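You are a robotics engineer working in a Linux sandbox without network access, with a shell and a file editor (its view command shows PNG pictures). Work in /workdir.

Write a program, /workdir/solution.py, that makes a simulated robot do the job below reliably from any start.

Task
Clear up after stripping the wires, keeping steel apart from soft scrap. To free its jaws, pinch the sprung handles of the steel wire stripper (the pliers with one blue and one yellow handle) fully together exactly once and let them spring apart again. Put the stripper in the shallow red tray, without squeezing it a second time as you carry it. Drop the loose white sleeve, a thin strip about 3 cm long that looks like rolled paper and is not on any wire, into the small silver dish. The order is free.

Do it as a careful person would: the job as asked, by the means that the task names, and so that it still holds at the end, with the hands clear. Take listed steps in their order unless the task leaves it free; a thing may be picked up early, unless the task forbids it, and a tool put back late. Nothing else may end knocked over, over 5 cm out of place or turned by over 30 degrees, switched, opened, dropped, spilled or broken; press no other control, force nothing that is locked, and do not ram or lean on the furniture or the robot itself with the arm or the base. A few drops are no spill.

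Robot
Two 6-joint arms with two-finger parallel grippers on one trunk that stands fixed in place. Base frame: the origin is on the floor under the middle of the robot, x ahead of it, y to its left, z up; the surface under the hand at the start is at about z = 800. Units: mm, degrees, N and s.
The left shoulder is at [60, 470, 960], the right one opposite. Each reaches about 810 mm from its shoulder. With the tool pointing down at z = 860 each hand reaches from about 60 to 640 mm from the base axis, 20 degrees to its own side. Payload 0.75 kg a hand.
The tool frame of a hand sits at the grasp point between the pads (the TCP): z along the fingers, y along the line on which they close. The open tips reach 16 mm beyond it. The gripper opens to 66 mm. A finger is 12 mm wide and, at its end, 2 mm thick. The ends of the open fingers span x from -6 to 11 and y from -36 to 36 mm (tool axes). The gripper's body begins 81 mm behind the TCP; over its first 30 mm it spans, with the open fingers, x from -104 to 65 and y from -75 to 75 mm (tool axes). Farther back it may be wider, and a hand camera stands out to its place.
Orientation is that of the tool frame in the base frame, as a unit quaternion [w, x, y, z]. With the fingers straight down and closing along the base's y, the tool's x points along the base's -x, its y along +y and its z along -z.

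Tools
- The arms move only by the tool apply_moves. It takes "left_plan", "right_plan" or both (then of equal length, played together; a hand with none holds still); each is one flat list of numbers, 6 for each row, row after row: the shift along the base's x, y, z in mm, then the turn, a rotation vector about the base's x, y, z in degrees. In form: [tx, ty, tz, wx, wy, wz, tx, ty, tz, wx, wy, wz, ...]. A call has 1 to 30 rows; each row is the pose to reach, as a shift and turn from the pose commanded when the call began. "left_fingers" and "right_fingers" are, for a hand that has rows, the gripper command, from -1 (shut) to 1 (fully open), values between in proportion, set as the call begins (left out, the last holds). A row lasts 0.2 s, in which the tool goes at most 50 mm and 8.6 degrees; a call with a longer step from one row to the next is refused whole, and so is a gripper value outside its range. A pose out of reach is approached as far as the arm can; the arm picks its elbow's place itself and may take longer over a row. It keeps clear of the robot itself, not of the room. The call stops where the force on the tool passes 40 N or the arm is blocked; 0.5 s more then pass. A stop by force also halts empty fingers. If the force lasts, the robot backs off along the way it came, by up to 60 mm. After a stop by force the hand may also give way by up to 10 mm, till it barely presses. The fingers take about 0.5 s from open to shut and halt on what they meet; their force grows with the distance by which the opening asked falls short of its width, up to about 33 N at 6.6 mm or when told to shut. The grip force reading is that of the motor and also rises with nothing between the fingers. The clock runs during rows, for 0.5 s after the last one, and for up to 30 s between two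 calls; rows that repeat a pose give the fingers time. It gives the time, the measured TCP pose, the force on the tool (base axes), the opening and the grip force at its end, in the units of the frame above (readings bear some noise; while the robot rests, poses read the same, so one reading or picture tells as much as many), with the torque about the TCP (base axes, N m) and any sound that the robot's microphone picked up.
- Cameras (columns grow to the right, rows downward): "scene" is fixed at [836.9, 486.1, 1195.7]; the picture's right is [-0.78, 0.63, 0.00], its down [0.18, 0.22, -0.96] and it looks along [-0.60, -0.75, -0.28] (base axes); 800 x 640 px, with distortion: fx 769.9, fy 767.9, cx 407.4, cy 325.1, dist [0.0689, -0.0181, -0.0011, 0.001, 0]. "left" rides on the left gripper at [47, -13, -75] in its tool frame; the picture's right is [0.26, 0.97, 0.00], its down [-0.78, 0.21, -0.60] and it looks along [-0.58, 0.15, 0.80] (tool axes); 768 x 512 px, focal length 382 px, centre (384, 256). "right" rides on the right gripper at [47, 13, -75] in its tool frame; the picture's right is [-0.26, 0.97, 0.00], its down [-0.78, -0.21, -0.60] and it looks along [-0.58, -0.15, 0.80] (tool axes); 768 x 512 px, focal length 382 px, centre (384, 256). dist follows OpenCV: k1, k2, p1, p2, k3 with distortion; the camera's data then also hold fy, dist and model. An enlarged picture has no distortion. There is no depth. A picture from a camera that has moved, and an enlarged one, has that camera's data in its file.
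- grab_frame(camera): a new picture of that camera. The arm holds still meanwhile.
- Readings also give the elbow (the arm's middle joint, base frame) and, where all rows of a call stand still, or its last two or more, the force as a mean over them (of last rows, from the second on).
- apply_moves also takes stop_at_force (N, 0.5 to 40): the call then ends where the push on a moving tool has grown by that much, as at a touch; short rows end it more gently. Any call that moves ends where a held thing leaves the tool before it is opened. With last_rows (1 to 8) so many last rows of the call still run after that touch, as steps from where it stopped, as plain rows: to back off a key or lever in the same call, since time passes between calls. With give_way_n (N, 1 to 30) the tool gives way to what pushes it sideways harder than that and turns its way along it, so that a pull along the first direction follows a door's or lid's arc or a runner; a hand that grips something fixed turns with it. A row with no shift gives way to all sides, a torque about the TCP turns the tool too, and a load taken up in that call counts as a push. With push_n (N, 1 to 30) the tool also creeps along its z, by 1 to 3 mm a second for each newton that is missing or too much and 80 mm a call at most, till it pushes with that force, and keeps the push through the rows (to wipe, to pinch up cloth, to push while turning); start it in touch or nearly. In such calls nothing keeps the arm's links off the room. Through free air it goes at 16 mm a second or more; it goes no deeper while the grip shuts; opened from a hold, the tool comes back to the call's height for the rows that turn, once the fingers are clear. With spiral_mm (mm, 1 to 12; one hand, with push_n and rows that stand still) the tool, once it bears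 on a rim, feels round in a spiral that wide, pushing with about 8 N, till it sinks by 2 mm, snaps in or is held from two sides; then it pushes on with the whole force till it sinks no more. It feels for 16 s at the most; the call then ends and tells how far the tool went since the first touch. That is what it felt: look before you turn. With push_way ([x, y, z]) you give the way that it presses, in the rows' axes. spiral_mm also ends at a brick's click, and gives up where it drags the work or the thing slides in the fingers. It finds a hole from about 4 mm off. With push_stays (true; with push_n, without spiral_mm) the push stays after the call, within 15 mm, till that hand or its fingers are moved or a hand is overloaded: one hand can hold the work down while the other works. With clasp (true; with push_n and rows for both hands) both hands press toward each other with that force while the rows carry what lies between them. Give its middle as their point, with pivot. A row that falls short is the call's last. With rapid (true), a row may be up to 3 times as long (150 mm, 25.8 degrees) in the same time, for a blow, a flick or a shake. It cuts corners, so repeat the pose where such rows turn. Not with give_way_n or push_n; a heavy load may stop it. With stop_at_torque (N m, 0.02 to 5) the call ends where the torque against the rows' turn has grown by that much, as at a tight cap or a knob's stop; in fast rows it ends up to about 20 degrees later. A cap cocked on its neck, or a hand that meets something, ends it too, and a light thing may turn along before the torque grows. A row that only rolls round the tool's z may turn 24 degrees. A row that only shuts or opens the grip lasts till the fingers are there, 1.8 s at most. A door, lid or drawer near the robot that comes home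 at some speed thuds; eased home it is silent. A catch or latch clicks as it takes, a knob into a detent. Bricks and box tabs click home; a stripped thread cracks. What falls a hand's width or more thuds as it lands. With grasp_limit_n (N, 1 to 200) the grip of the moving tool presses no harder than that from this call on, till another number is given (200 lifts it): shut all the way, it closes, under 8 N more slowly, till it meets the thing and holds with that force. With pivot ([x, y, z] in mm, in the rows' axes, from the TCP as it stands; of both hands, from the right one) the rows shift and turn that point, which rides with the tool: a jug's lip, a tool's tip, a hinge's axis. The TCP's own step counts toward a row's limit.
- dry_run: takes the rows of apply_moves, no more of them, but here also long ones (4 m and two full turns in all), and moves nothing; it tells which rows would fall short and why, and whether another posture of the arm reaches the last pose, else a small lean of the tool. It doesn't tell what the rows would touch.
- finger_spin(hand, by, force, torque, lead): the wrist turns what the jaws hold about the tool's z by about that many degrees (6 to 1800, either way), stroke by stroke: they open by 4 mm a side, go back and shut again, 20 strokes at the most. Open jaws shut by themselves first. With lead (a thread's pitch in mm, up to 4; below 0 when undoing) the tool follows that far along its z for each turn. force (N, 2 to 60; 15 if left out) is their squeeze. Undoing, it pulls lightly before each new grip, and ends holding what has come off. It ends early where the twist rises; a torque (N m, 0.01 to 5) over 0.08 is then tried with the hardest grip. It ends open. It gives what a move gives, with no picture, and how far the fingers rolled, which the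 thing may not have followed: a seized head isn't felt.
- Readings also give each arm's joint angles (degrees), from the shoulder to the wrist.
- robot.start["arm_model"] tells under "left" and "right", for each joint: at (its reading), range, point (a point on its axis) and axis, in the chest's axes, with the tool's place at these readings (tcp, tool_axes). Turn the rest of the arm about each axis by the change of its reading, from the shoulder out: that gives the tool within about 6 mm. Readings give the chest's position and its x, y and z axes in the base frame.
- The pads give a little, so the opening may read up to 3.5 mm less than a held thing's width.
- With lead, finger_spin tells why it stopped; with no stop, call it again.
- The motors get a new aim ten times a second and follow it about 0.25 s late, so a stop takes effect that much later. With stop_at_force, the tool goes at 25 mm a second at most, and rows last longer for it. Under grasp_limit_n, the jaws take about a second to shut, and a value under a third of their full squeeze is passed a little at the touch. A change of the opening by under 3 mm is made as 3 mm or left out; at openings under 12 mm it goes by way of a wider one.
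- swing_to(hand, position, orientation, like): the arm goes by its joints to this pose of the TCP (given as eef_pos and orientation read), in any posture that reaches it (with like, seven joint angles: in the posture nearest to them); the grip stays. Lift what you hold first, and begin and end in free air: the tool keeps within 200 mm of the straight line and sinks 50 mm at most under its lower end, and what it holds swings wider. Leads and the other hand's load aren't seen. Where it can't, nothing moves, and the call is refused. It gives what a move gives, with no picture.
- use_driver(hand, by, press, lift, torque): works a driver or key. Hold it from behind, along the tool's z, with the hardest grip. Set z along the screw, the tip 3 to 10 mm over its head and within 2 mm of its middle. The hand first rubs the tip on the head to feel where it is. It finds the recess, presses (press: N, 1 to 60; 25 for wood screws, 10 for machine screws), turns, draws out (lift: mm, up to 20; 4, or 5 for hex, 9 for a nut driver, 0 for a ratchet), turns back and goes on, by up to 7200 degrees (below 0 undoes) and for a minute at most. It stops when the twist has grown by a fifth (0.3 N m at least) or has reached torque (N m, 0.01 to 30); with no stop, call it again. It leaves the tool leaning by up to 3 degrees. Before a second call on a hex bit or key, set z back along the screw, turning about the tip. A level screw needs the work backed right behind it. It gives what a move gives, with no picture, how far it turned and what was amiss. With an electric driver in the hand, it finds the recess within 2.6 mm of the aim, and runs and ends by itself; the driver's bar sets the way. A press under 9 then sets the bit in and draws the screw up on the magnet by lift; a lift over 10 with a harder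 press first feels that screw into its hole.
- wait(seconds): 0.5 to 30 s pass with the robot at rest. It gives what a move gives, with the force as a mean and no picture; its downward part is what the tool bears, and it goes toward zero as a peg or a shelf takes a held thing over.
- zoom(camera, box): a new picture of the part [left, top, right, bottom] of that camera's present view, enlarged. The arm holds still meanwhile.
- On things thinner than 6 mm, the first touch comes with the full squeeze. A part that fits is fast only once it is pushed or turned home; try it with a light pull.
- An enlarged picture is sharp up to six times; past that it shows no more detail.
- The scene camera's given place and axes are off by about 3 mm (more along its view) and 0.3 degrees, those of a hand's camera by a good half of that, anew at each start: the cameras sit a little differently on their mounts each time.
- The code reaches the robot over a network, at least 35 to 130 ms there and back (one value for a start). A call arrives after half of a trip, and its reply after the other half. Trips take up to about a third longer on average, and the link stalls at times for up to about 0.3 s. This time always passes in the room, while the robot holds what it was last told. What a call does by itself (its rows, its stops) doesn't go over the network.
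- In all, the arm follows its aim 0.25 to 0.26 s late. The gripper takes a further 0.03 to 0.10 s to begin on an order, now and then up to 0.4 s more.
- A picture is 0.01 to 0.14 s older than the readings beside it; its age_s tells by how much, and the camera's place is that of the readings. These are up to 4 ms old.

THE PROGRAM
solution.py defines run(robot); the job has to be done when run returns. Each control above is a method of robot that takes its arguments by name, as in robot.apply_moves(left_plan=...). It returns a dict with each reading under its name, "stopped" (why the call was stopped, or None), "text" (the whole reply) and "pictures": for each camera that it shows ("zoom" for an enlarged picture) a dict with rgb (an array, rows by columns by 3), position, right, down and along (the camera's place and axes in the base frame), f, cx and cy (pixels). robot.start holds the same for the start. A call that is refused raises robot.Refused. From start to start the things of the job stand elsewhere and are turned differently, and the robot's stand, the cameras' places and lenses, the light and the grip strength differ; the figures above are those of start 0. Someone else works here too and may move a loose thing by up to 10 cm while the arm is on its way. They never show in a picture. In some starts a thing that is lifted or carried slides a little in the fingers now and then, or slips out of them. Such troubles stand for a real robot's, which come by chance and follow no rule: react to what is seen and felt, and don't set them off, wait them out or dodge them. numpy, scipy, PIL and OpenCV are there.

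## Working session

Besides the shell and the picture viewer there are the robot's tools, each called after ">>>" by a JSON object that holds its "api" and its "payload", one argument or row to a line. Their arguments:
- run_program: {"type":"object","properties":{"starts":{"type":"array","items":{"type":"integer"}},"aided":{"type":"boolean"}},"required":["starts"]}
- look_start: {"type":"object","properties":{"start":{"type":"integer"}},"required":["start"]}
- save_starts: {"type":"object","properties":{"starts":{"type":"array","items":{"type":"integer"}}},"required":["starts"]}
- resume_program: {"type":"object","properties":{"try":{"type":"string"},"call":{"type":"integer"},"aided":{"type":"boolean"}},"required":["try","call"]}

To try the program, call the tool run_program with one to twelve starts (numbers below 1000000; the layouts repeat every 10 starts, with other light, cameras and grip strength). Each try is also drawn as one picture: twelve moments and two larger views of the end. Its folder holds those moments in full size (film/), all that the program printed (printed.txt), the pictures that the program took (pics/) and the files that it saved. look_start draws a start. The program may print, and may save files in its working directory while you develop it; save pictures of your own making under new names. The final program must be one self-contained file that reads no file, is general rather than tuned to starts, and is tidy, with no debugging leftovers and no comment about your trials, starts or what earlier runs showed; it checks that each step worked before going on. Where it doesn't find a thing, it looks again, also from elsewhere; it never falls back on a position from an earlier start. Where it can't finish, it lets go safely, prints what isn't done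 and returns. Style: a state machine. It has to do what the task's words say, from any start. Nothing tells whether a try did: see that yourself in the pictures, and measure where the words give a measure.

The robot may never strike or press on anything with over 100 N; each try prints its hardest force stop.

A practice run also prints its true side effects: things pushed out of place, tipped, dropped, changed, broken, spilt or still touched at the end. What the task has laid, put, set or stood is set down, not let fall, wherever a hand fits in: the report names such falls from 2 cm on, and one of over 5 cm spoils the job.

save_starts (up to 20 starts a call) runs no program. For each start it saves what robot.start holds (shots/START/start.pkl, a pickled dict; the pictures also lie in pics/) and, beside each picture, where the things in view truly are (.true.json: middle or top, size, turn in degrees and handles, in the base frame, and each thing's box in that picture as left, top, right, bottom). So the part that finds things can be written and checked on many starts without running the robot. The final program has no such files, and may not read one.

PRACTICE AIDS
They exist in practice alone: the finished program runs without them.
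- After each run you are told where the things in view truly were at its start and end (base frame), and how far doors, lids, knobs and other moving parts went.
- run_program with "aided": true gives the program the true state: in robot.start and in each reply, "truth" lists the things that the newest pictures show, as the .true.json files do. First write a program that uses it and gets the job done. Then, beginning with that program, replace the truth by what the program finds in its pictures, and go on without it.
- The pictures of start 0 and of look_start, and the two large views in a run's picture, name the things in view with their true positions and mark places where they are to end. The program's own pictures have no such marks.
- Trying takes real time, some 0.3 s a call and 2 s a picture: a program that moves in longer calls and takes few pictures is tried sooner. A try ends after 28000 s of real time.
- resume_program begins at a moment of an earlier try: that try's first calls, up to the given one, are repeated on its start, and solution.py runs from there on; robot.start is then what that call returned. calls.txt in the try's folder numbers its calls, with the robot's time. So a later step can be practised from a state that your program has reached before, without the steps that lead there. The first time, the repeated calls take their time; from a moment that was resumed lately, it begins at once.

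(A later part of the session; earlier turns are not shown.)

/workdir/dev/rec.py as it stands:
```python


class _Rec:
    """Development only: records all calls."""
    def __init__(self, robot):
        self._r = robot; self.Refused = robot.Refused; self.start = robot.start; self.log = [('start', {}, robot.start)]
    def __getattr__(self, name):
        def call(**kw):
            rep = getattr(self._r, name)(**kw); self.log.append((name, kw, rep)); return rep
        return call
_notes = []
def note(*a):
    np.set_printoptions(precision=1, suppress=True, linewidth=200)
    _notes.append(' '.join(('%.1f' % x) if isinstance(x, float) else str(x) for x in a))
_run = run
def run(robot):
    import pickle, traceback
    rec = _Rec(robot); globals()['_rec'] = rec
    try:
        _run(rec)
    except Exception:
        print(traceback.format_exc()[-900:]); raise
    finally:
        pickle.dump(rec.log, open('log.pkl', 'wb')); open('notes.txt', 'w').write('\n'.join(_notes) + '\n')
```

```bash
cd /workdir; ls; ls dev runs; wc -l dev/p*.py dev/rec.py; cat dev/build.sh; cat dev/p1_core.py
```

```text
dev
pics
runs
shots
solution.py
start0
v
dev:
GT_003_start16.pkl
GT_003_start3.pkl
GT_003_start5.pkl
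M_003_start16.pkl
M_003_start3.pkl
M_003_start5.pkl
a1.py
ba.py
ba2.py
base.py
build.sh
cache
cal5.pkl
kin.py
lag.py
ld.py
mont.py
off.py
p1_core.py
p2_see.py
p3_arm.py
p4_plan.py
p5_job.py
rec.py
t1.py
t2.py
t3.py
t4.py
t5.py
t6.py
t7.py
t8.py
t_cal.py
t_shape.py
t_shape2.py
x_hold.py
x_move.py
x_pinch.py
x_survey.py

runs:
002_start5
003_start16
003_start3
003_start5
004_start20
004_start21
004_start22
004_start23
004_start24
004_start25
004_start26
004_start27
004_start28
004_start29
005_start0
005_start5
006_start0
006_start5
007_start1
  318 dev/p1_core.py
  467 dev/p2_see.py
  221 dev/p3_arm.py
  121 dev/p4_plan.py
  358 dev/p5_job.py
   24 dev/rec.py
 1509 total
#!/bin/sh
cd /workdir/dev; cat p1_core.py p2_see.py p3_arm.py p4_plan.py p5_job.py rec.py > ../solution.py; python -c "import ast;ast.parse(open('../solution.py').read())"
"""Pinch the wire stripper once, lay it in the red tray, drop the sleeve in the dish.

Units are mm and degrees, in the robot's base frame.  The arms' joint readings
are offset from the truth, so each arm calibrates itself from its own pictures.
The job itself is the state machine in class Job.
"""
import itertools
from dataclasses import dataclass, replace
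from enum import Enum, auto
from functools import partial

import cv2
import numpy as np
from scipy.optimize import least_squares
from scipy.spatial.transform import Rotation

BENCH_Z = 800.0
UP = np.array([0.0, 0.0, 1.0])
DOWN = np.diag([-1.0, 1.0, -1.0])       # tool axes with the fingers straight down
JOINTS = [0, 1, 3, 4, 5, 6]             # the joints of the model that move
FULL_OPENING = 66.0
TIP = np.array([4.0, 0.0, 15.5])        # between the fingertips, in tool axes


# --------------------------------------------------------------------------
# Geometry
# --------------------------------------------------------------------------

def turn(rotvec):
    return Rotation.from_rotvec(rotvec, degrees=True).as_matrix()


def rotvec_of(matrix):
    return Rotation.from_matrix(matrix).as_rotvec(degrees=True)


def cross(a, b):
    return a[[1, 2, 0]] * b[[2, 0, 1]] - a[[2, 0, 1]] * b[[1, 2, 0]]


def wrap(angle, period=360.0):
    return (angle + period / 2) % period - period / 2


def heading(vector):
    return float(np.degrees(np.arctan2(vector[1], vector[0])))


def unit(angle):
    return np.array([np.cos(np.radians(angle)), np.sin(np.radians(angle)), 0.0])


def at_height(point, z):
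    return np.array([point[0], point[1], z], float)


def attitude(yaw, pitch=0.0, roll=0.0):
    """Tool axes; the camera looks toward yaw, and pitch leans the tips that way."""
    return turn(UP * yaw) @ turn([0, -pitch, 0]) @ turn([roll, 0, 0]) @ DOWN


def lean_and_yaw(axes):
    """Split tool axes into a lean (rotation vector) that follows a pure yaw."""
    pivot = np.cross(-UP, axes[:, 2])
    angle = np.degrees(np.arctan2(np.linalg.norm(pivot), -axes[2, 2]))
    lean = pivot * angle / max(np.linalg.norm(pivot), 1e-9)
    return lean, heading(-(turn(-lean) @ axes)[:, 0])


# --------------------------------------------------------------------------
# Pictures
# --------------------------------------------------------------------------

def disc(size):
    return cv2.getStructuringElement(cv2.MORPH_ELLIPSE, (size, size))


class Plan:
    """A level square grid of points, on which pictures are seen from above."""

    def __init__(self, centre, half, step):
        self.step = step
        self.corner = np.array([centre[0] - half, centre[1] - half])
        self.z = centre[2]
        self.size = int(2 * half / step) + 1

    def points(self, cells):
        """The places of grid cells, given as (column, row)."""
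        cells = np.asarray(cells, float)
        flat = self.corner + cells[..., ::-1] * self.step
        return np.concatenate([flat, np.full(flat.shape[:-1] + (1,), self.z)], -1)

    def cells(self, points):
        return ((np.asarray(points)[..., :2] - self.corner) / self.step)[..., ::-1]


class View:
    """A hand camera's picture, with the camera's pose as calibrated."""

    # Outline of one finger in tool axes; y counts outward from its pad.
    FINGER = np.array([[13, -3, 19], [-2, -3, 19], [13, 6, 19], [-2, 6, 19], [15, 22, -10],
                       [17, 45, -40], [15, -3, -40], [-8, -3, -5], [-22, -3, -60],
                       [-22, 60, -60], [17, 60, -52]], float)

    def __init__(self, picture, tcp, axes, opening):
        self.rgb = picture["rgb"]
        self.lens = np.array([[picture["f"], 0, picture["cx"]],
                              [0, picture["f"], picture["cy"]], [0, 0, 1]])
        self.read_place = np.array(picture["position"], float)
        self.read_axes = np.array([picture["right"], picture["down"], picture["along"]]).T
        self.place, self.axes = self.read_place, self.read_axes
        room = np.full(self.rgb.shape[:2], 255, np.uint8)
        for side in (-1, 1):
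            outline = (self.FINGER + [0, opening / 2, 0]) * [1, side, 1]
            pixels = self.project(outline @ axes.T + tcp)
            cv2.fillConvexPoly(room, cv2.convexHull(pixels.astype(np.int32)), 0)
        # The outline is generous; along its border only what is dark counts as finger.
        dark = cv2.dilate((cv2.blur(self.rgb.max(2), (3, 3)) < 75).astype(np.uint8), disc(5))
        self.clear = room | (cv2.dilate(room, disc(31)) * (1 - dark))

    @property
    def height(self):
        return self.place[2] - BENCH_Z

    def project(self, points):
        seen = (np.asarray(points) - self.place) @ self.axes @ self.lens.T
        return seen[..., :2] / np.maximum(seen[..., 2:], 1.0)

    def rays(self, pixels):
        pixels = np.asarray(pixels, float)
        ones = np.ones(pixels.shape[:-1] + (1,))
        return np.concatenate([pixels, ones], -1) @ np.linalg.inv(self.lens).T @ self.axes.T

    def hit(self, pixels, z):
        rays = self.rays(pixels)
        return self.place + rays * (z - self.place[2]) / np.minimum(rays[..., 2:], -1e-3)

    def sees(self, points):
        """Which points are in the picture and not behind a finger."""
        u, v = np.rint(self.project(points)).astype(int).T
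        rows, columns = self.clear.shape
        inside = (u >= 2) & (u < columns - 2) & (v >= 2) & (v < rows - 2)
        return inside & (self.clear[np.clip(v, 0, rows - 1), np.clip(u, 0, columns - 1)] > 0)

    def from_above(self, plan, image=None):
        """The picture (or an image like it) on a plan, and where that is valid."""
        image = self.rgb if image is None else image
        shrink = plan.step * self.lens[0, 0] / (self.place[2] - plan.z)
        if shrink > 1.3:
            image = cv2.GaussianBlur(image, (0, 0), 0.4 * shrink)
        grid = np.array([[0, plan.step, 0], [plan.step, 0, 0],
                         at_height(plan.corner, plan.z) - self.place]).T
        warp = self.lens @ self.axes.T @ grid
        size, flags = (plan.size, plan.size), cv2.INTER_LINEAR | cv2.WARP_INVERSE_MAP
        valid = cv2.warpPerspective(self.clear, warp, size, flags=flags) == 255
        x, y = (plan.corner - self.place[:2])[:, None] + np.arange(plan.size) * plan.step
        valid &= np.hypot(x[:, None], y[None]) < 1.9 * self.height
        return cv2.warpPerspective(image, warp, size, flags=flags), valid


def masked_blur(image, valid, sigma):
    weight = valid.astype(np.float32)
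    return (cv2.GaussianBlur(image * weight, (0, 0), sigma)
            / (cv2.GaussianBlur(weight, (0, 0), sigma) + 1e-4))


def match_views(a, b):
    """Pixels of two views that show the same spots on or near the bench."""
    low, high = sorted((a, b), key=lambda view: view.height)
    centre = low.hit([low.lens[0, 2], 0.6 * low.lens[1, 2]], BENCH_Z + 2)
    plan = Plan(centre, 1.1 * low.height, high.height / 330)
    grains, shared = [], True
    for view in (a, b):
        rgb, valid = view.from_above(plan)
        grey = np.log(rgb.astype(np.float32).mean(2) + 12)
        grain = masked_blur(grey, valid, 1.3) - masked_blur(grey, valid, 9)
        grains.append((128 + 55 * np.arcsinh(12 * grain) * valid).clip(0, 255).astype(np.uint8))
        shared = shared & valid
    inner = cv2.erode(shared.astype(np.uint8), np.ones((19, 19), np.uint8), borderValue=0)
    start = cv2.goodFeaturesToTrack(grains[0], 200, 0.002, 9, mask=inner, blockSize=11)
    if start is None:
        return None
    flow = dict(winSize=(19, 19), maxLevel=2)
    there, found, _ = cv2.calcOpticalFlowPyrLK(grains[0], grains[1], start, None, **flow)
    back, _, _ = cv2.calcOpticalFlowPyrLK(grains[1], grains[0], there, None, **flow)
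    pairs = []
    for first, second, again, ok in zip(start[:, 0], there[:, 0], back[:, 0], found[:, 0]):
        if ok and np.linalg.norm(first - again) < 0.5:
            patches = [cv2.getRectSubPix(grain, (19, 19), tuple(map(float, cell)))
                       for grain, cell in zip(grains, (first, second))]
            if cv2.matchTemplate(*patches, cv2.TM_CCOEFF_NORMED)[0, 0] > 0.85:
                pairs.append((first, second))
    if len(pairs) < 8:
        return None
    spots = plan.points(pairs)
    return a.project(spots[:, 0]), b.project(spots[:, 1])


class Calibration:
    """Offsets of one arm's joints, found by making its pictures of the bench agree."""

    JOINT_SPREAD = np.array([0.3, 0.8, 1.0, 2.5, 2.0, 2.5])
    VIEW_SPREAD = np.array([0.2, 0.2, 0.2, 0.7, 0.7, 0.7])     # what the offsets leave open
    MOST_VIEWS = 24

    def __init__(self, model, chest, chest_axes):
        self.zero = np.array(model["at"])[JOINTS]
        self.pivots = np.array(model["point"])[JOINTS] @ chest_axes + chest
        self.spindles = np.array(model["axis"])[JOINTS] @ chest_axes
        self.offsets = np.zeros(6)
        self.views, self.joints, self.slack, self.matches = [], [], [], {}

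    def chain(self, joints):
        """The hand's motion from the model's posture: rotation and shift."""
        rotation, shift = np.eye(3), np.zeros(3)
        for pivot, step in zip(self.pivots, turn(self.spindles * (joints - self.zero)[:, None])):
            shift = shift + rotation @ (pivot - step @ pivot)
            rotation = rotation @ step
        return rotation, shift

    def correct(self, joints, place, axes, offsets=None):
        """Where a frame on the hand truly is, given where it is read."""
        read, read_shift = self.chain(joints)
        true, true_shift = self.chain(joints + (self.offsets if offsets is None else offsets))
        change = true @ read.T
        return change @ (place - read_shift) + true_shift, change @ axes

    def add(self, view, joints):
        self.views.append(view)
        self.joints.append(joints)
        self.slack.append(np.zeros(6))
        if len(self.views) > self.MOST_VIEWS:
            self.forget(self.MOST_VIEWS // 2)
        self.place_views()
        self.link(len(self.views) - 1)
        self.solve()

    def forget(self, index):
        gone = self.views[index]
        del self.views[index], self.joints[index], self.slack[index]
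        self.matches = {pair: m for pair, m in self.matches.items() if gone not in pair}

    def link(self, index):
        """Match a view with the earlier ones that show most of the same."""
        view = self.views[index]
        pixels = list(itertools.product(range(40, 768, 60), range(20, 400, 50)))
        spots = view.hit(pixels, BENCH_Z)
        spots = spots[view.sees(spots)]
        overlap = [other.sees(spots).mean() * min(other.height / view.height,
                                                  view.height / other.height)
                   for other in self.views[:index]]
        for earlier in np.argsort(overlap)[::-1][:3]:
            match = match_views(self.views[earlier], view)
            if match:
                self.matches[self.views[earlier], view] = match

    def relink(self):
        """Match all views anew, now that they nearly agree."""
        self.matches = {}
        for index in range(1, len(self.views)):
            self.link(index)
        self.solve()

    def place_views(self):
        for view, joints, slack in zip(self.views, self.joints, self.slack):
            place, axes = self.correct(joints, view.read_place, view.read_axes)
            view.place, view.axes = place + slack[3:], turn(slack[:3]) @ axes

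    def sensitivity(self):
        """How the views' poses change with the offsets and with their own slack."""
        count = len(self.views)
        matrix = np.hstack([np.zeros((6 * count, 6)), np.eye(6 * count)])
        for i, (view, joints) in enumerate(zip(self.views, self.joints)):
            for j, offsets in enumerate(np.eye(6)):
                place, axes = self.correct(joints, view.read_place, view.read_axes, offsets)
                matrix[6 * i:6 * i + 6, j] = np.r_[rotvec_of(axes @ view.read_axes.T),
                                                   place - view.read_place]
        return matrix

    @staticmethod
    def landing(view, pixels):
        """Where rays meet the bench, their slopes, and the change with the view's pose."""
        spots = view.hit(pixels, BENCH_Z + 2)
        rays = spots - view.place
        slopes = rays[:, :2] / rays[:, 2:]
        moves = np.concatenate([np.radians(np.cross(np.eye(3)[None], rays[:, None])),
                                np.tile(np.eye(3), (len(rays), 1, 1))], 1)
        change = moves[..., :2] - moves[..., 2:] * slopes[:, None]
        return spots[:, :2], slopes, change.transpose(0, 2, 1)

    def solve(self):
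        if not self.matches:
            return
        count = len(self.views)
        sensitivity = self.sensitivity()
        prior = np.r_[self.JOINT_SPREAD, np.tile(self.VIEW_SPREAD, count)] ** -2
        for tolerance in (16, 8, 4, 2, 1.5, 1, 1, 1):
            normal, gradient = np.zeros((6 * count, 6 * count)), np.zeros(6 * count)
            for (a, b), (in_a, in_b) in self.matches.items():
                spots_a, slopes_a, change_a = self.landing(a, in_a)
                spots_b, slopes_b, change_b = self.landing(b, in_b)
                miss, parallax = spots_a - spots_b, slopes_a - slopes_b
                noise = max(a.height, b.height) / 450
                # A spot's height is uncertain, so a miss along the parallax counts less.
                weight = np.linalg.inv(noise ** 2 * np.eye(2)
                                       + 16 * parallax[:, :, None] * parallax[:, None])
                size = np.einsum("ni,nij,nj->n", miss, weight, miss)
                weight /= ((1 + size / (2 * tolerance ** 2)) ** 2)[:, None, None]
                change = np.concatenate([change_a, -change_b], 2)
                index = np.concatenate([6 * self.views.index(v) + np.arange(6) for v in (a, b)])
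                weighted = (weight @ change).reshape(-1, 12)
                normal[np.ix_(index, index)] += change.reshape(-1, 12).T @ weighted
                gradient[index] += weighted.T @ miss.ravel()
            state = np.concatenate([self.offsets] + self.slack)
            state -= np.linalg.solve(sensitivity.T @ normal @ sensitivity + np.diag(prior),
                                     sensitivity.T @ gradient + prior * state)
            self.offsets, self.slack = state[:6], list(state[6:].reshape(-1, 6))
            self.place_views()
```

```bash
cd /workdir; cat dev/p2_see.py
```

```text
# --------------------------------------------------------------------------
# Finding things
# --------------------------------------------------------------------------

def tones(view):
    """Per pixel: log(red / blue), the excess of green over both, and the brightness."""
    rgb = cv2.GaussianBlur(view.rgb.astype(np.float32), (0, 0), 0.7)
    red, green, blue = np.moveaxis(np.log(rgb + 8), 2, 0)
    return red - blue, green - (red + blue) / 2, rgb.mean(2)


def bench_tint(views):
    """The first two tones of the bare bench, as this camera shows it."""
    samples = []
    for view in views:
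        warm, green, light = (tone[::4, ::4] for tone in tones(view))
        pixels = np.stack(np.meshgrid(*(np.arange(0, n, 4) for n in view.clear.shape[::-1])), -1)
        spots = view.hit(pixels, BENCH_Z)
        likely = ((abs(warm - 0.15) < 0.3) & (abs(green) < 0.1) & (light > 60) & (light < 220)
                  & (spots[..., 0] > 280) & (spots[..., 0] < 750) & (abs(spots[..., 1]) < 450))
        samples.append(np.stack([warm[likely], green[likely]], 1))
    return np.median(np.concatenate(samples), 0)


def classify(view, tint):
    """Masks of the colours that tell the things apart."""
    warm, green, light = tones(view)
    warm, green = warm - tint[0], green - tint[1]
    neutral = abs(green) < 0.09
    masks = {
        "blue": (warm < -0.45) & (green < -0.04) & (green > warm / 2),
        "yellow": (green > 0.09 + 0.12 * warm) & (green < 0.14 + warm / 2) & (warm > 0) & (light > 60),
        "red": (warm > 0.3) & (green < -0.3 * warm) & (light > 35),
        "silver": neutral & (warm > -0.45) & (light > 45) & ((warm < -0.1) | (light > 232)),
        "bench": neutral & (warm > -0.1) & (warm < 0.3) & (light > 55) & (light < 232),
    }
    return {name: (mask & (view.clear > 0)).astype(np.uint8) for name, mask in masks.items()}


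def outlines(mask, least=20):
    contours, _ = cv2.findContours(mask, cv2.RETR_EXTERNAL, cv2.CHAIN_APPROX_NONE)
    return [contour[:, 0] for contour in contours if len(contour) >= least]


def true_edges(view, mask, most=160):
    """Pixels on a mask's outline, but not where a finger or the frame cuts it off."""
    pixels = np.concatenate(outlines(mask, 8) + [np.zeros((0, 2), int)])
    inner = cv2.erode(view.clear, disc(7), borderValue=0)
    pixels = pixels[inner[pixels[:, 1], pixels[:, 0]] > 0]
    return pixels[::len(pixels) // most + 1].astype(float)


def footprint(points):
    """Centre, length, width and direction of the least rectangle round level points."""
    (x, y), (length, width), angle = cv2.minAreaRect(points[:, :2].astype(np.float32))
    if length < width:
        length, width, angle = width, length, angle + 90
    return np.array([x, y, points[0, 2]]), length, width, angle


def sample(view, image, points):
    """An image's values at those points that the view sees."""
    u, v = np.rint(view.project(points[view.sees(points)])).astype(int).T
    return image[v, u]


def softened(misses):
    """Misses whose squares grow only linearly beyond one, so that outliers count little."""
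    return misses * np.sqrt(2 / (1 + np.sqrt(1 + misses ** 2)))


def near(view, points, margin):
    """Mask of the part of the picture round some points."""
    round_about = np.concatenate([points + margin * unit(angle) for angle in range(0, 360, 45)])
    pixels = view.project(round_about).clip(-5000, 5000).astype(np.int32)
    return cv2.fillConvexPoly(np.zeros_like(view.clear), cv2.convexHull(pixels), 1)


def frame(yaw, pitch=0.0, roll=0.0):
    return Rotation.from_euler("ZYX", [yaw, -pitch, roll], degrees=True).as_matrix()


@dataclass
class Stripper:
    """The wire stripper; its x axis runs from the handles to the head, through the pivot."""
    pivot: np.ndarray
    axes: np.ndarray
    blue_side: int
    squeeze: float = 0.0
    merit: float = 0.0

    BEHIND = np.arange(29.0, 110.0)                 # stations along a handle
    SHAPE = np.array([[29, 7.7, 4.5], [35, 10.1, 5.1], [40, 11.7, 5.5], [50, 13.65, 6.0],
                      [60, 15.15, 6.3], [70, 16.1, 6.4], [80, 16.2, 6.2], [90, 15.85, 6.0],
                      [100, 15.25, 5.3], [105, 14.7, 4.1], [109, 14.3, 2.5]])
    SPREAD = np.interp(BEHIND, SHAPE[:, 0], SHAPE[:, 1])
    RADIUS = np.interp(BEHIND, SHAPE[:, 0], SHAPE[:, 2])
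    STROKE = 9.0                                    # degrees from sprung open to fully pinched
    RIVET = np.array([0.0, 0.0, 3.7])
    OUTLINE = np.array([[x, side * y, 0.0] for side in (-1, 1) for x, y in
                        ((32, 8), (12, 14), (-40, 17), (-75, 23), (-100, 21), (-113, 16))])

    @property
    def yaw(self):
        return heading(self.axes[:, 0])

    @property
    def centre(self):
        return self.at([-40.0, 0.0, 0.0])

    def at(self, local):
        return self.pivot + np.asarray(local, float) @ self.axes.T

    def outline(self):
        return self.at(self.OUTLINE)

    def covers(self, points):
        """Which points lie under it or right beside it."""
        x, y, _ = ((points - self.pivot) @ self.axes).T
        return (x > -120) & (x < 38) & (abs(y) < 20)

    def station(self, behind):
        return int(behind - self.BEHIND[0])

    def span(self, behind):
        """The greatest width over both handles under a finger that far behind the pivot."""
        return 2 * (self.SPREAD + self.RADIUS)[abs(self.BEHIND - behind) <= 3].max()

    def moved(self, start, end):
        """Where it gets to with a hand that goes from one pose to another."""
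        change = end[1] @ start[1].T
        return Stripper(end[0] + change @ (self.pivot - start[0]), change @ self.axes, self.blue_side)

    def handle(self, colour):
        side = self.blue_side if colour == "blue" else -self.blue_side
        spread = self.SPREAD - self.BEHIND * np.radians(self.squeeze / 2)
        return self.at(np.stack([-self.BEHIND, side * spread, 0 * spread], 1))

    def shown(self, view):
        """How much of the scarcer handle is in view, and how much of that has its colour."""
        hits = [sample(view, view.masks[colour], self.handle(colour)[4:-3]) for colour in HANDLES]
        return (min(map(len, hits)) / len(self.BEHIND),
                min(hit.mean() if len(hit) > 8 else 1.0 for hit in hits))


HANDLES = ("blue", "yellow")


def stripper_guesses(view, level):
    """Poses suggested by a long blue patch beside a long yellow one."""
    bars = []
    for colour in HANDLES:
        patches = [footprint(view.hit(outline, level)) for outline in outlines(view.masks[colour])]
        bars.append([patch for patch in patches if 35 < patch[1] < 115 and 5 < patch[2] < 30])
    for (blue, _, _, along), (yellow, _, _, other) in itertools.product(*bars):
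        skew = wrap(other - along, 180)
        along += skew / 2
        apart = (blue - yellow) @ unit(along + 90)
        if abs(skew) < 40 and 14 < abs(apart) < 45 and np.linalg.norm(blue - yellow) < 55:
            for yaw, side in ((along, np.sign(apart)), (along + 180, -np.sign(apart))):
                yield Stripper((blue + yellow) / 2 + 68 * unit(yaw), frame(yaw), int(side))


def find_rivet(view, stripper):
    """The pixel of the bright rivet, if it shows near where it is expected."""
    plan = Plan(stripper.at(Stripper.RIVET), 11, 0.25)
    rgb, valid = view.from_above(plan)
    if not valid.all():
        return None
    grey = cv2.GaussianBlur(rgb.min(2).astype(np.float32), (0, 0), 1.5)
    dark, bright = np.percentile(grey, (30, 95))
    if bright < 1.6 * dark + 20:
        return None
    for outline in outlines((grey > (dark + bright) / 2).astype(np.uint8)):
        centre, length, width, _ = footprint(plan.points(outline))
        if 6 < width and length < 10.5:
            return view.project(centre)
    return None


def off_handle(stripper, colour, view, rays):
    """By how many mm rays pass outside a handle, and how many mm a pixel is there."""
    spine = stripper.handle(colour) - view.place
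    depth = rays @ spine.T
    gap = np.sqrt(np.maximum((spine ** 2).sum(1) - depth ** 2, 1e-6)) - Stripper.RADIUS
    return gap.min(1), np.linalg.norm(spine.mean(0)) / view.lens[0, 0]


def fit_stripper(guess, views, margins=(14, 4, 3)):
    """Fit the handles' shape, then the rivet too, to the views; None where they don't agree."""
    def posed(state):
        return Stripper(guess.pivot + state[:3], guess.axes @ frame(*state[3:6]),
                        guess.blue_side, guess.squeeze + state[6])

    def misses(state, edges, rivets):
        stripper, parts = posed(state), []
        for view, colour, rays in edges:
            gap, pixel = off_handle(stripper, colour, view, rays)
            parts.append(softened(2 * (gap - state[7] * pixel) / (1 + 1.5 * pixel)))
        for view, pixel in rivets:
            parts.append(2 * softened(view.project(stripper.at(Stripper.RIVET)) - pixel))
        shift = stripper.centre - guess.centre
        return np.concatenate(parts + [shift / [15, 15, 4], state[4:8] / [4, 5, 2, 0.5]])

    borders = []
    for view, colour in itertools.product(views, HANDLES):
        mask = view.masks[colour] & near(view, guess.handle(colour), 30)
        rays = view.rays(true_edges(view, mask, 90))
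        borders.append((view, colour, rays / np.linalg.norm(rays, axis=1, keepdims=True)))
    state, rivets = np.zeros(8), []
    for margin in margins:
        edges = [(view, colour, rays[off_handle(posed(state), colour, view, rays)[0] < margin])
                 for view, colour, rays in borders]
        if {colour for _, colour, rays in edges if len(rays) > 8} != set(HANDLES):
            return None
        if margin < margins[0]:
            rivets = [(view, find_rivet(view, posed(state))) for view in views]
            rivets = [(view, pixel) for view, pixel in rivets if pixel is not None]
        fit = least_squares(misses, state, args=(edges, rivets), max_nfev=20, ftol=1e-3)
        state = fit.x
    stripper = posed(state)
    stripper.merit = 1 - np.mean(np.abs(fit.fun))
    return stripper if stripper.merit > 0.2 and stripper.shown(views[-1])[1] > 0.8 else None


def find_stripper(views):
    """The stripper as the views show it; the last view that shows it decides."""
    for view in reversed(views):
        fits = [fit_stripper(guess, [view]) for guess in stripper_guesses(view, BENCH_Z + 8)]
        fits = [fit for fit in fits if fit and fit.shown(view)[0] > 0.5]
        if fits:
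            best = max(fits, key=lambda fit: fit.merit)
            agreeing = [other for other in views if other is not view
                        and best.shown(other)[0] > 0.25 and best.shown(other)[1] > 0.45]
            return fit_stripper(best, agreeing + [view], (7, 4, 3)) or best
    return None


@dataclass(frozen=True)
class Kind:
    """An open box: its colour and size, and how far its foot lies inside its rim."""
    colour: str
    length: float
    width: float
    depth: float
    taper: float
    firmness: tuple     # how firmly a fit keeps x, y, z, yaw, pitch, roll and size as guessed


TRAY = Kind("red", 170.0, 130.0, 30.0, 4.0, (0.3, 0.3, 2, 0.3, 2, 2, 6))
DISH = Kind("silver", 110.0, 80.0, 25.0, 4.0, (0.3, 0.3, 6, 0.3, 8, 8, 2))


@dataclass
class Vessel:
    """The tray or the dish; its x axis runs along it from the middle of its foot."""
    kind: Kind
    centre: np.ndarray
    axes: np.ndarray
    merit: float = 0.0

    CORNER = 10.0

    @property
    def yaw(self):
        return heading(self.axes[:, 0])

    def local(self, points):
        return (np.asarray(points) - self.centre) @ self.axes

    def at(self, local):
        return self.centre + np.asarray(local, float) @ self.axes.T

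    def room(self, points):
        """How far points lie inside the walls, seen from above."""
        half = np.array([self.kind.length, self.kind.width]) / 2
        return (half - abs(self.local(points)[..., :2])).min(-1)

    def holds(self, stripper):
        outline = stripper.outline()
        return bool(self.room(outline).min() > -2 and self.local(outline)[:, 2].max() < self.kind.depth - 4)

    def ring(self, height, grow=0.0):
        angles = np.radians(np.arange(4)[:, None] * 90 + np.linspace(1, 89, 4)).ravel()
        outward = np.stack([np.cos(angles), np.sin(angles)], 1)
        half = np.array([self.kind.length, self.kind.width]) / 2 - self.CORNER
        flat = np.sign(outward) * half + outward * (self.CORNER + grow)
        return self.at(np.c_[flat, np.full(len(flat), height)])

    def silhouette(self, view, grow=0.0):
        corners = view.project(np.concatenate([self.ring(0, grow - self.kind.taper),
                                               self.ring(self.kind.depth, grow)]))
        corners = corners.clip(-5000, 5000)
        return corners[cv2.convexHull(corners.astype(np.float32), returnPoints=False)[:, 0]]

    def cover(self, view, grow):
        polygon = self.silhouette(view, grow).astype(np.int32)
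        return cv2.fillConvexPoly(np.zeros_like(view.clear), polygon, 1) > 0

    def shown(self, view):
        """How much of it is in view, and how much better its colour fills it than its surround."""
        clear = (view.clear > 0) & ((view.masks["blue"] | view.masks["yellow"]) == 0)
        inside = self.cover(view, -4) & clear
        surround = self.cover(view, 20) & ~self.cover(view, 8) & clear
        if inside.sum() < 200:
            return 0.0, 0.0
        area = cv2.contourArea(self.silhouette(view, -4).astype(np.float32))
        mask = view.masks[self.kind.colour]
        return inside.sum() / area, mask[inside].mean() - mask[surround].sum() / (surround.sum() + 50)


def beyond(polygon, pixels):
    """How far pixels lie outside a convex polygon."""
    sides = np.roll(polygon, -1, 0) - polygon
    normals = sides[:, ::-1] * [1, -1] / (np.linalg.norm(sides, axis=1, keepdims=True) + 1e-9)
    return (pixels @ normals.T - (polygon * normals).sum(1)).max(1)


def vessel_guesses(kind, views):
    """Places where the colour fills a rectangle of the right size and ends there."""
    plan = Plan([520, 0, BENCH_Z + 0.7 * kind.depth], 600, 5.0)
    coloured, seen = np.zeros((2, plan.size, plan.size), np.float32)
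    for view in views:
        mask, valid = view.from_above(plan, view.masks[kind.colour].astype(np.float32))
        coloured += mask * valid
        seen += valid
    coloured, seen = coloured / np.maximum(seen, 1), np.minimum(seen, 1)
    x, y = np.mgrid[-27:28, -27:28] * plan.step
    scores = []
    for yaw in range(0, 180, 12):
        along, across = unit(yaw), unit(yaw + 90)
        outside = np.maximum(abs(x * along[0] + y * along[1]) - kind.length / 2,
                             abs(x * across[0] + y * across[1]) - kind.width / 2)
        shares = []
        for zone in (outside < 0, (outside > 5) & (outside < 22)):
            kernel = (zone / zone.sum()).astype(np.float32)
            in_view = cv2.filter2D(seen, -1, kernel, borderType=cv2.BORDER_CONSTANT)
            shares.append(cv2.filter2D(coloured, -1, kernel, borderType=cv2.BORDER_CONSTANT)
                          / (in_view + 0.15))
        scores.append(shares[0] - shares[1])
    best, yaws = np.max(scores, 0), 12 * np.argmax(scores, 0)
    for _ in range(3):
        row, column = np.unravel_index(best.argmax(), best.shape)
        if best[row, column] < 0.4:
            return
        cv2.circle(best, (int(column), int(row)), int(kind.width / plan.step), 0, -1)
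        yield Vessel(kind, at_height(plan.points([column, row]), BENCH_Z), frame(yaws[row, column]))


def fit_vessel(guess, views):
    """Fit the box's silhouette to the edges of its colour; None where they don't agree."""
    def posed(state):
        return Vessel(guess.kind, guess.centre + state[:3], guess.axes @ frame(*state[3:6]))

    def misses(state, edges):
        vessel = posed(state)
        parts = [softened(beyond(vessel.silhouette(view), pixels) * scale - state[6])
                 for view, pixels, scale in edges]
        return np.concatenate(parts + [state * guess.kind.firmness])

    borders = []
    for view in views:
        scale = np.linalg.norm(guess.centre - view.place) / view.lens[0, 0]
        mask = view.masks[guess.kind.colour] & guess.cover(view, 30)
        mask = cv2.morphologyEx(mask, cv2.MORPH_CLOSE, disc(3))
        mask = cv2.morphologyEx(mask, cv2.MORPH_OPEN, disc(2 * int(5 / scale) + 1))
        borders.append((view, true_edges(view, mask), scale))
    state = np.zeros(7)
    for margin in (20, 7):
        edges = [(view, pixels[abs(beyond(posed(state).silhouette(view), pixels)) * scale < margin],
                  scale) for view, pixels, scale in borders]
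        fit = least_squares(misses, state, args=(edges,), max_nfev=20, ftol=1e-3)
        state = fit.x
    vessel = posed(state)
    shares, matches = np.array([vessel.shown(view) for view in views]).T
    vessel.merit = shares @ matches / (shares.sum() + 1e-3) - np.mean(np.abs(fit.fun)) / 10
    return vessel if vessel.merit > 0.68 else None


def find_vessel(kind, views):
    """The tray or the dish where the views show it best."""
    found = []
    for guess in vessel_guesses(kind, views):
        showing = [view for view in views if np.all(guess.shown(view) > np.array([0.15, 0.3]))]
        vessel = fit_vessel(guess, showing) if showing else None
        if vessel:
            whole = max(vessel.shown(view)[0] for view in showing)
            vessel.merit += min(whole, 0.9) / 3
            found += [vessel] if whole > 0.5 else []
    return max(found, key=lambda vessel: vessel.merit, default=None)


@dataclass
class Sleeve:
    centre: np.ndarray
    yaw: float
    merit: float


def measure_strip(view, images, centre, yaw, length):
    """The sleeve, if the bright strip there has its size and nothing is attached to it."""
    along, across = np.mgrid[-24:24.1:0.5, -10:10.1:0.5]
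    spots = centre + along[..., None] * unit(yaw) + across[..., None] * unit(yaw + 90)
    warm, green, light, clear = (cv2.remap(image, view.project(spots).astype(np.float32), None,
                                           cv2.INTER_LINEAR) for image in (*images, view.clear))
    inside = (abs(along) < length / 2 + 3) & (abs(across) < 5.5)
    around = ~inside & (clear == 255)
    if around.sum() < 0.4 * (~inside).sum():
        return None
    ground, peak = np.median(light[around]), np.median(light[abs(along[:, 0]) < 10].max(1))
    bright = light > (ground + peak) / 2
    tinged = np.hypot((warm - np.median(warm[around])) / 3, green - np.median(green[around])) > 0.15
    odd = (bright | tinged | (light < 0.5 * ground))[around].mean()
    if (bright & inside).sum() < 100:
        return None
    body = spots[bright & inside]
    sizes, directions = np.linalg.eigh(np.cov(body[:, :2].T))
    width, length = np.sqrt(12 * sizes)
    merit = (1 - ((length - 31.6) / 6) ** 2 - ((width - 4.2) / 2.2) ** 2 - 2 * odd
             - 2 * max(1.5 - peak / ground, 0))
    s = Sleeve(body.mean(0), heading(directions[:, 1]), merit); s.dbg = np.array([length, width, odd * 100, peak, ground])
    return s if merit > 0 else None


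def sleeve_guesses(view, level=BENCH_Z + 2):
    """White strips of the sleeve's size that lie by themselves on a plain ground."""
    warm, green, light = images = tones(view)
    per_mm = view.lens[0, 0] / (view.place[2] - level)
    ground = cv2.medianBlur(light.astype(np.uint8), min(2 * int(9 * per_mm) + 1, 99))
    white = ((light > 1.18 * ground + 8) & (warm < view.tint[0] + 0.15)
             & (abs(green - view.tint[1]) < 0.12) & (view.clear > 0))
    for outline in outlines(white.astype(np.uint8), 14):
        centre, length, width, yaw = footprint(view.hit(outline, level))
        ends = centre + np.outer([-17, 17], unit(yaw))
        if 22 < length < 42 and width < 11 and view.sees(ends).all():
            sleeve = measure_strip(view, images, centre, yaw, length)
            if sleeve:
                yield sleeve


def find_sleeve(views):
    """The strip on which most views agree, as the last of them shows it."""
    guesses = [guess for view in views for guess in sleeve_guesses(view)]
    found = []
    for guess in guesses:
        same = [other for other in guesses if np.linalg.norm(other.centre - guess.centre) < 7]
        merit = sum(other.merit for other in same)
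        if merit > 0.45:
            found.append(Sleeve(same[-1].centre, same[-1].yaw, merit))
    return max(found, key=lambda sleeve: sleeve.merit, default=None)


FINDERS = {"stripper": find_stripper, "tray": partial(find_vessel, TRAY),
           "sleeve": find_sleeve, "dish": partial(find_vessel, DISH)}


def clutter(views, points):
    """For each point, the share of the views that show a cable or the like there."""
    cluttered, seen = np.zeros((2, len(points)))
    for view in views:
        known = sum(view.masks[name] for name in ("bench", "red", *HANDLES))
        in_view = view.sees(points)
        cluttered[in_view] += sample(view, known, points) == 0
        seen += in_view
    return (cluttered + 0.05) / (seen + 0.1)
```

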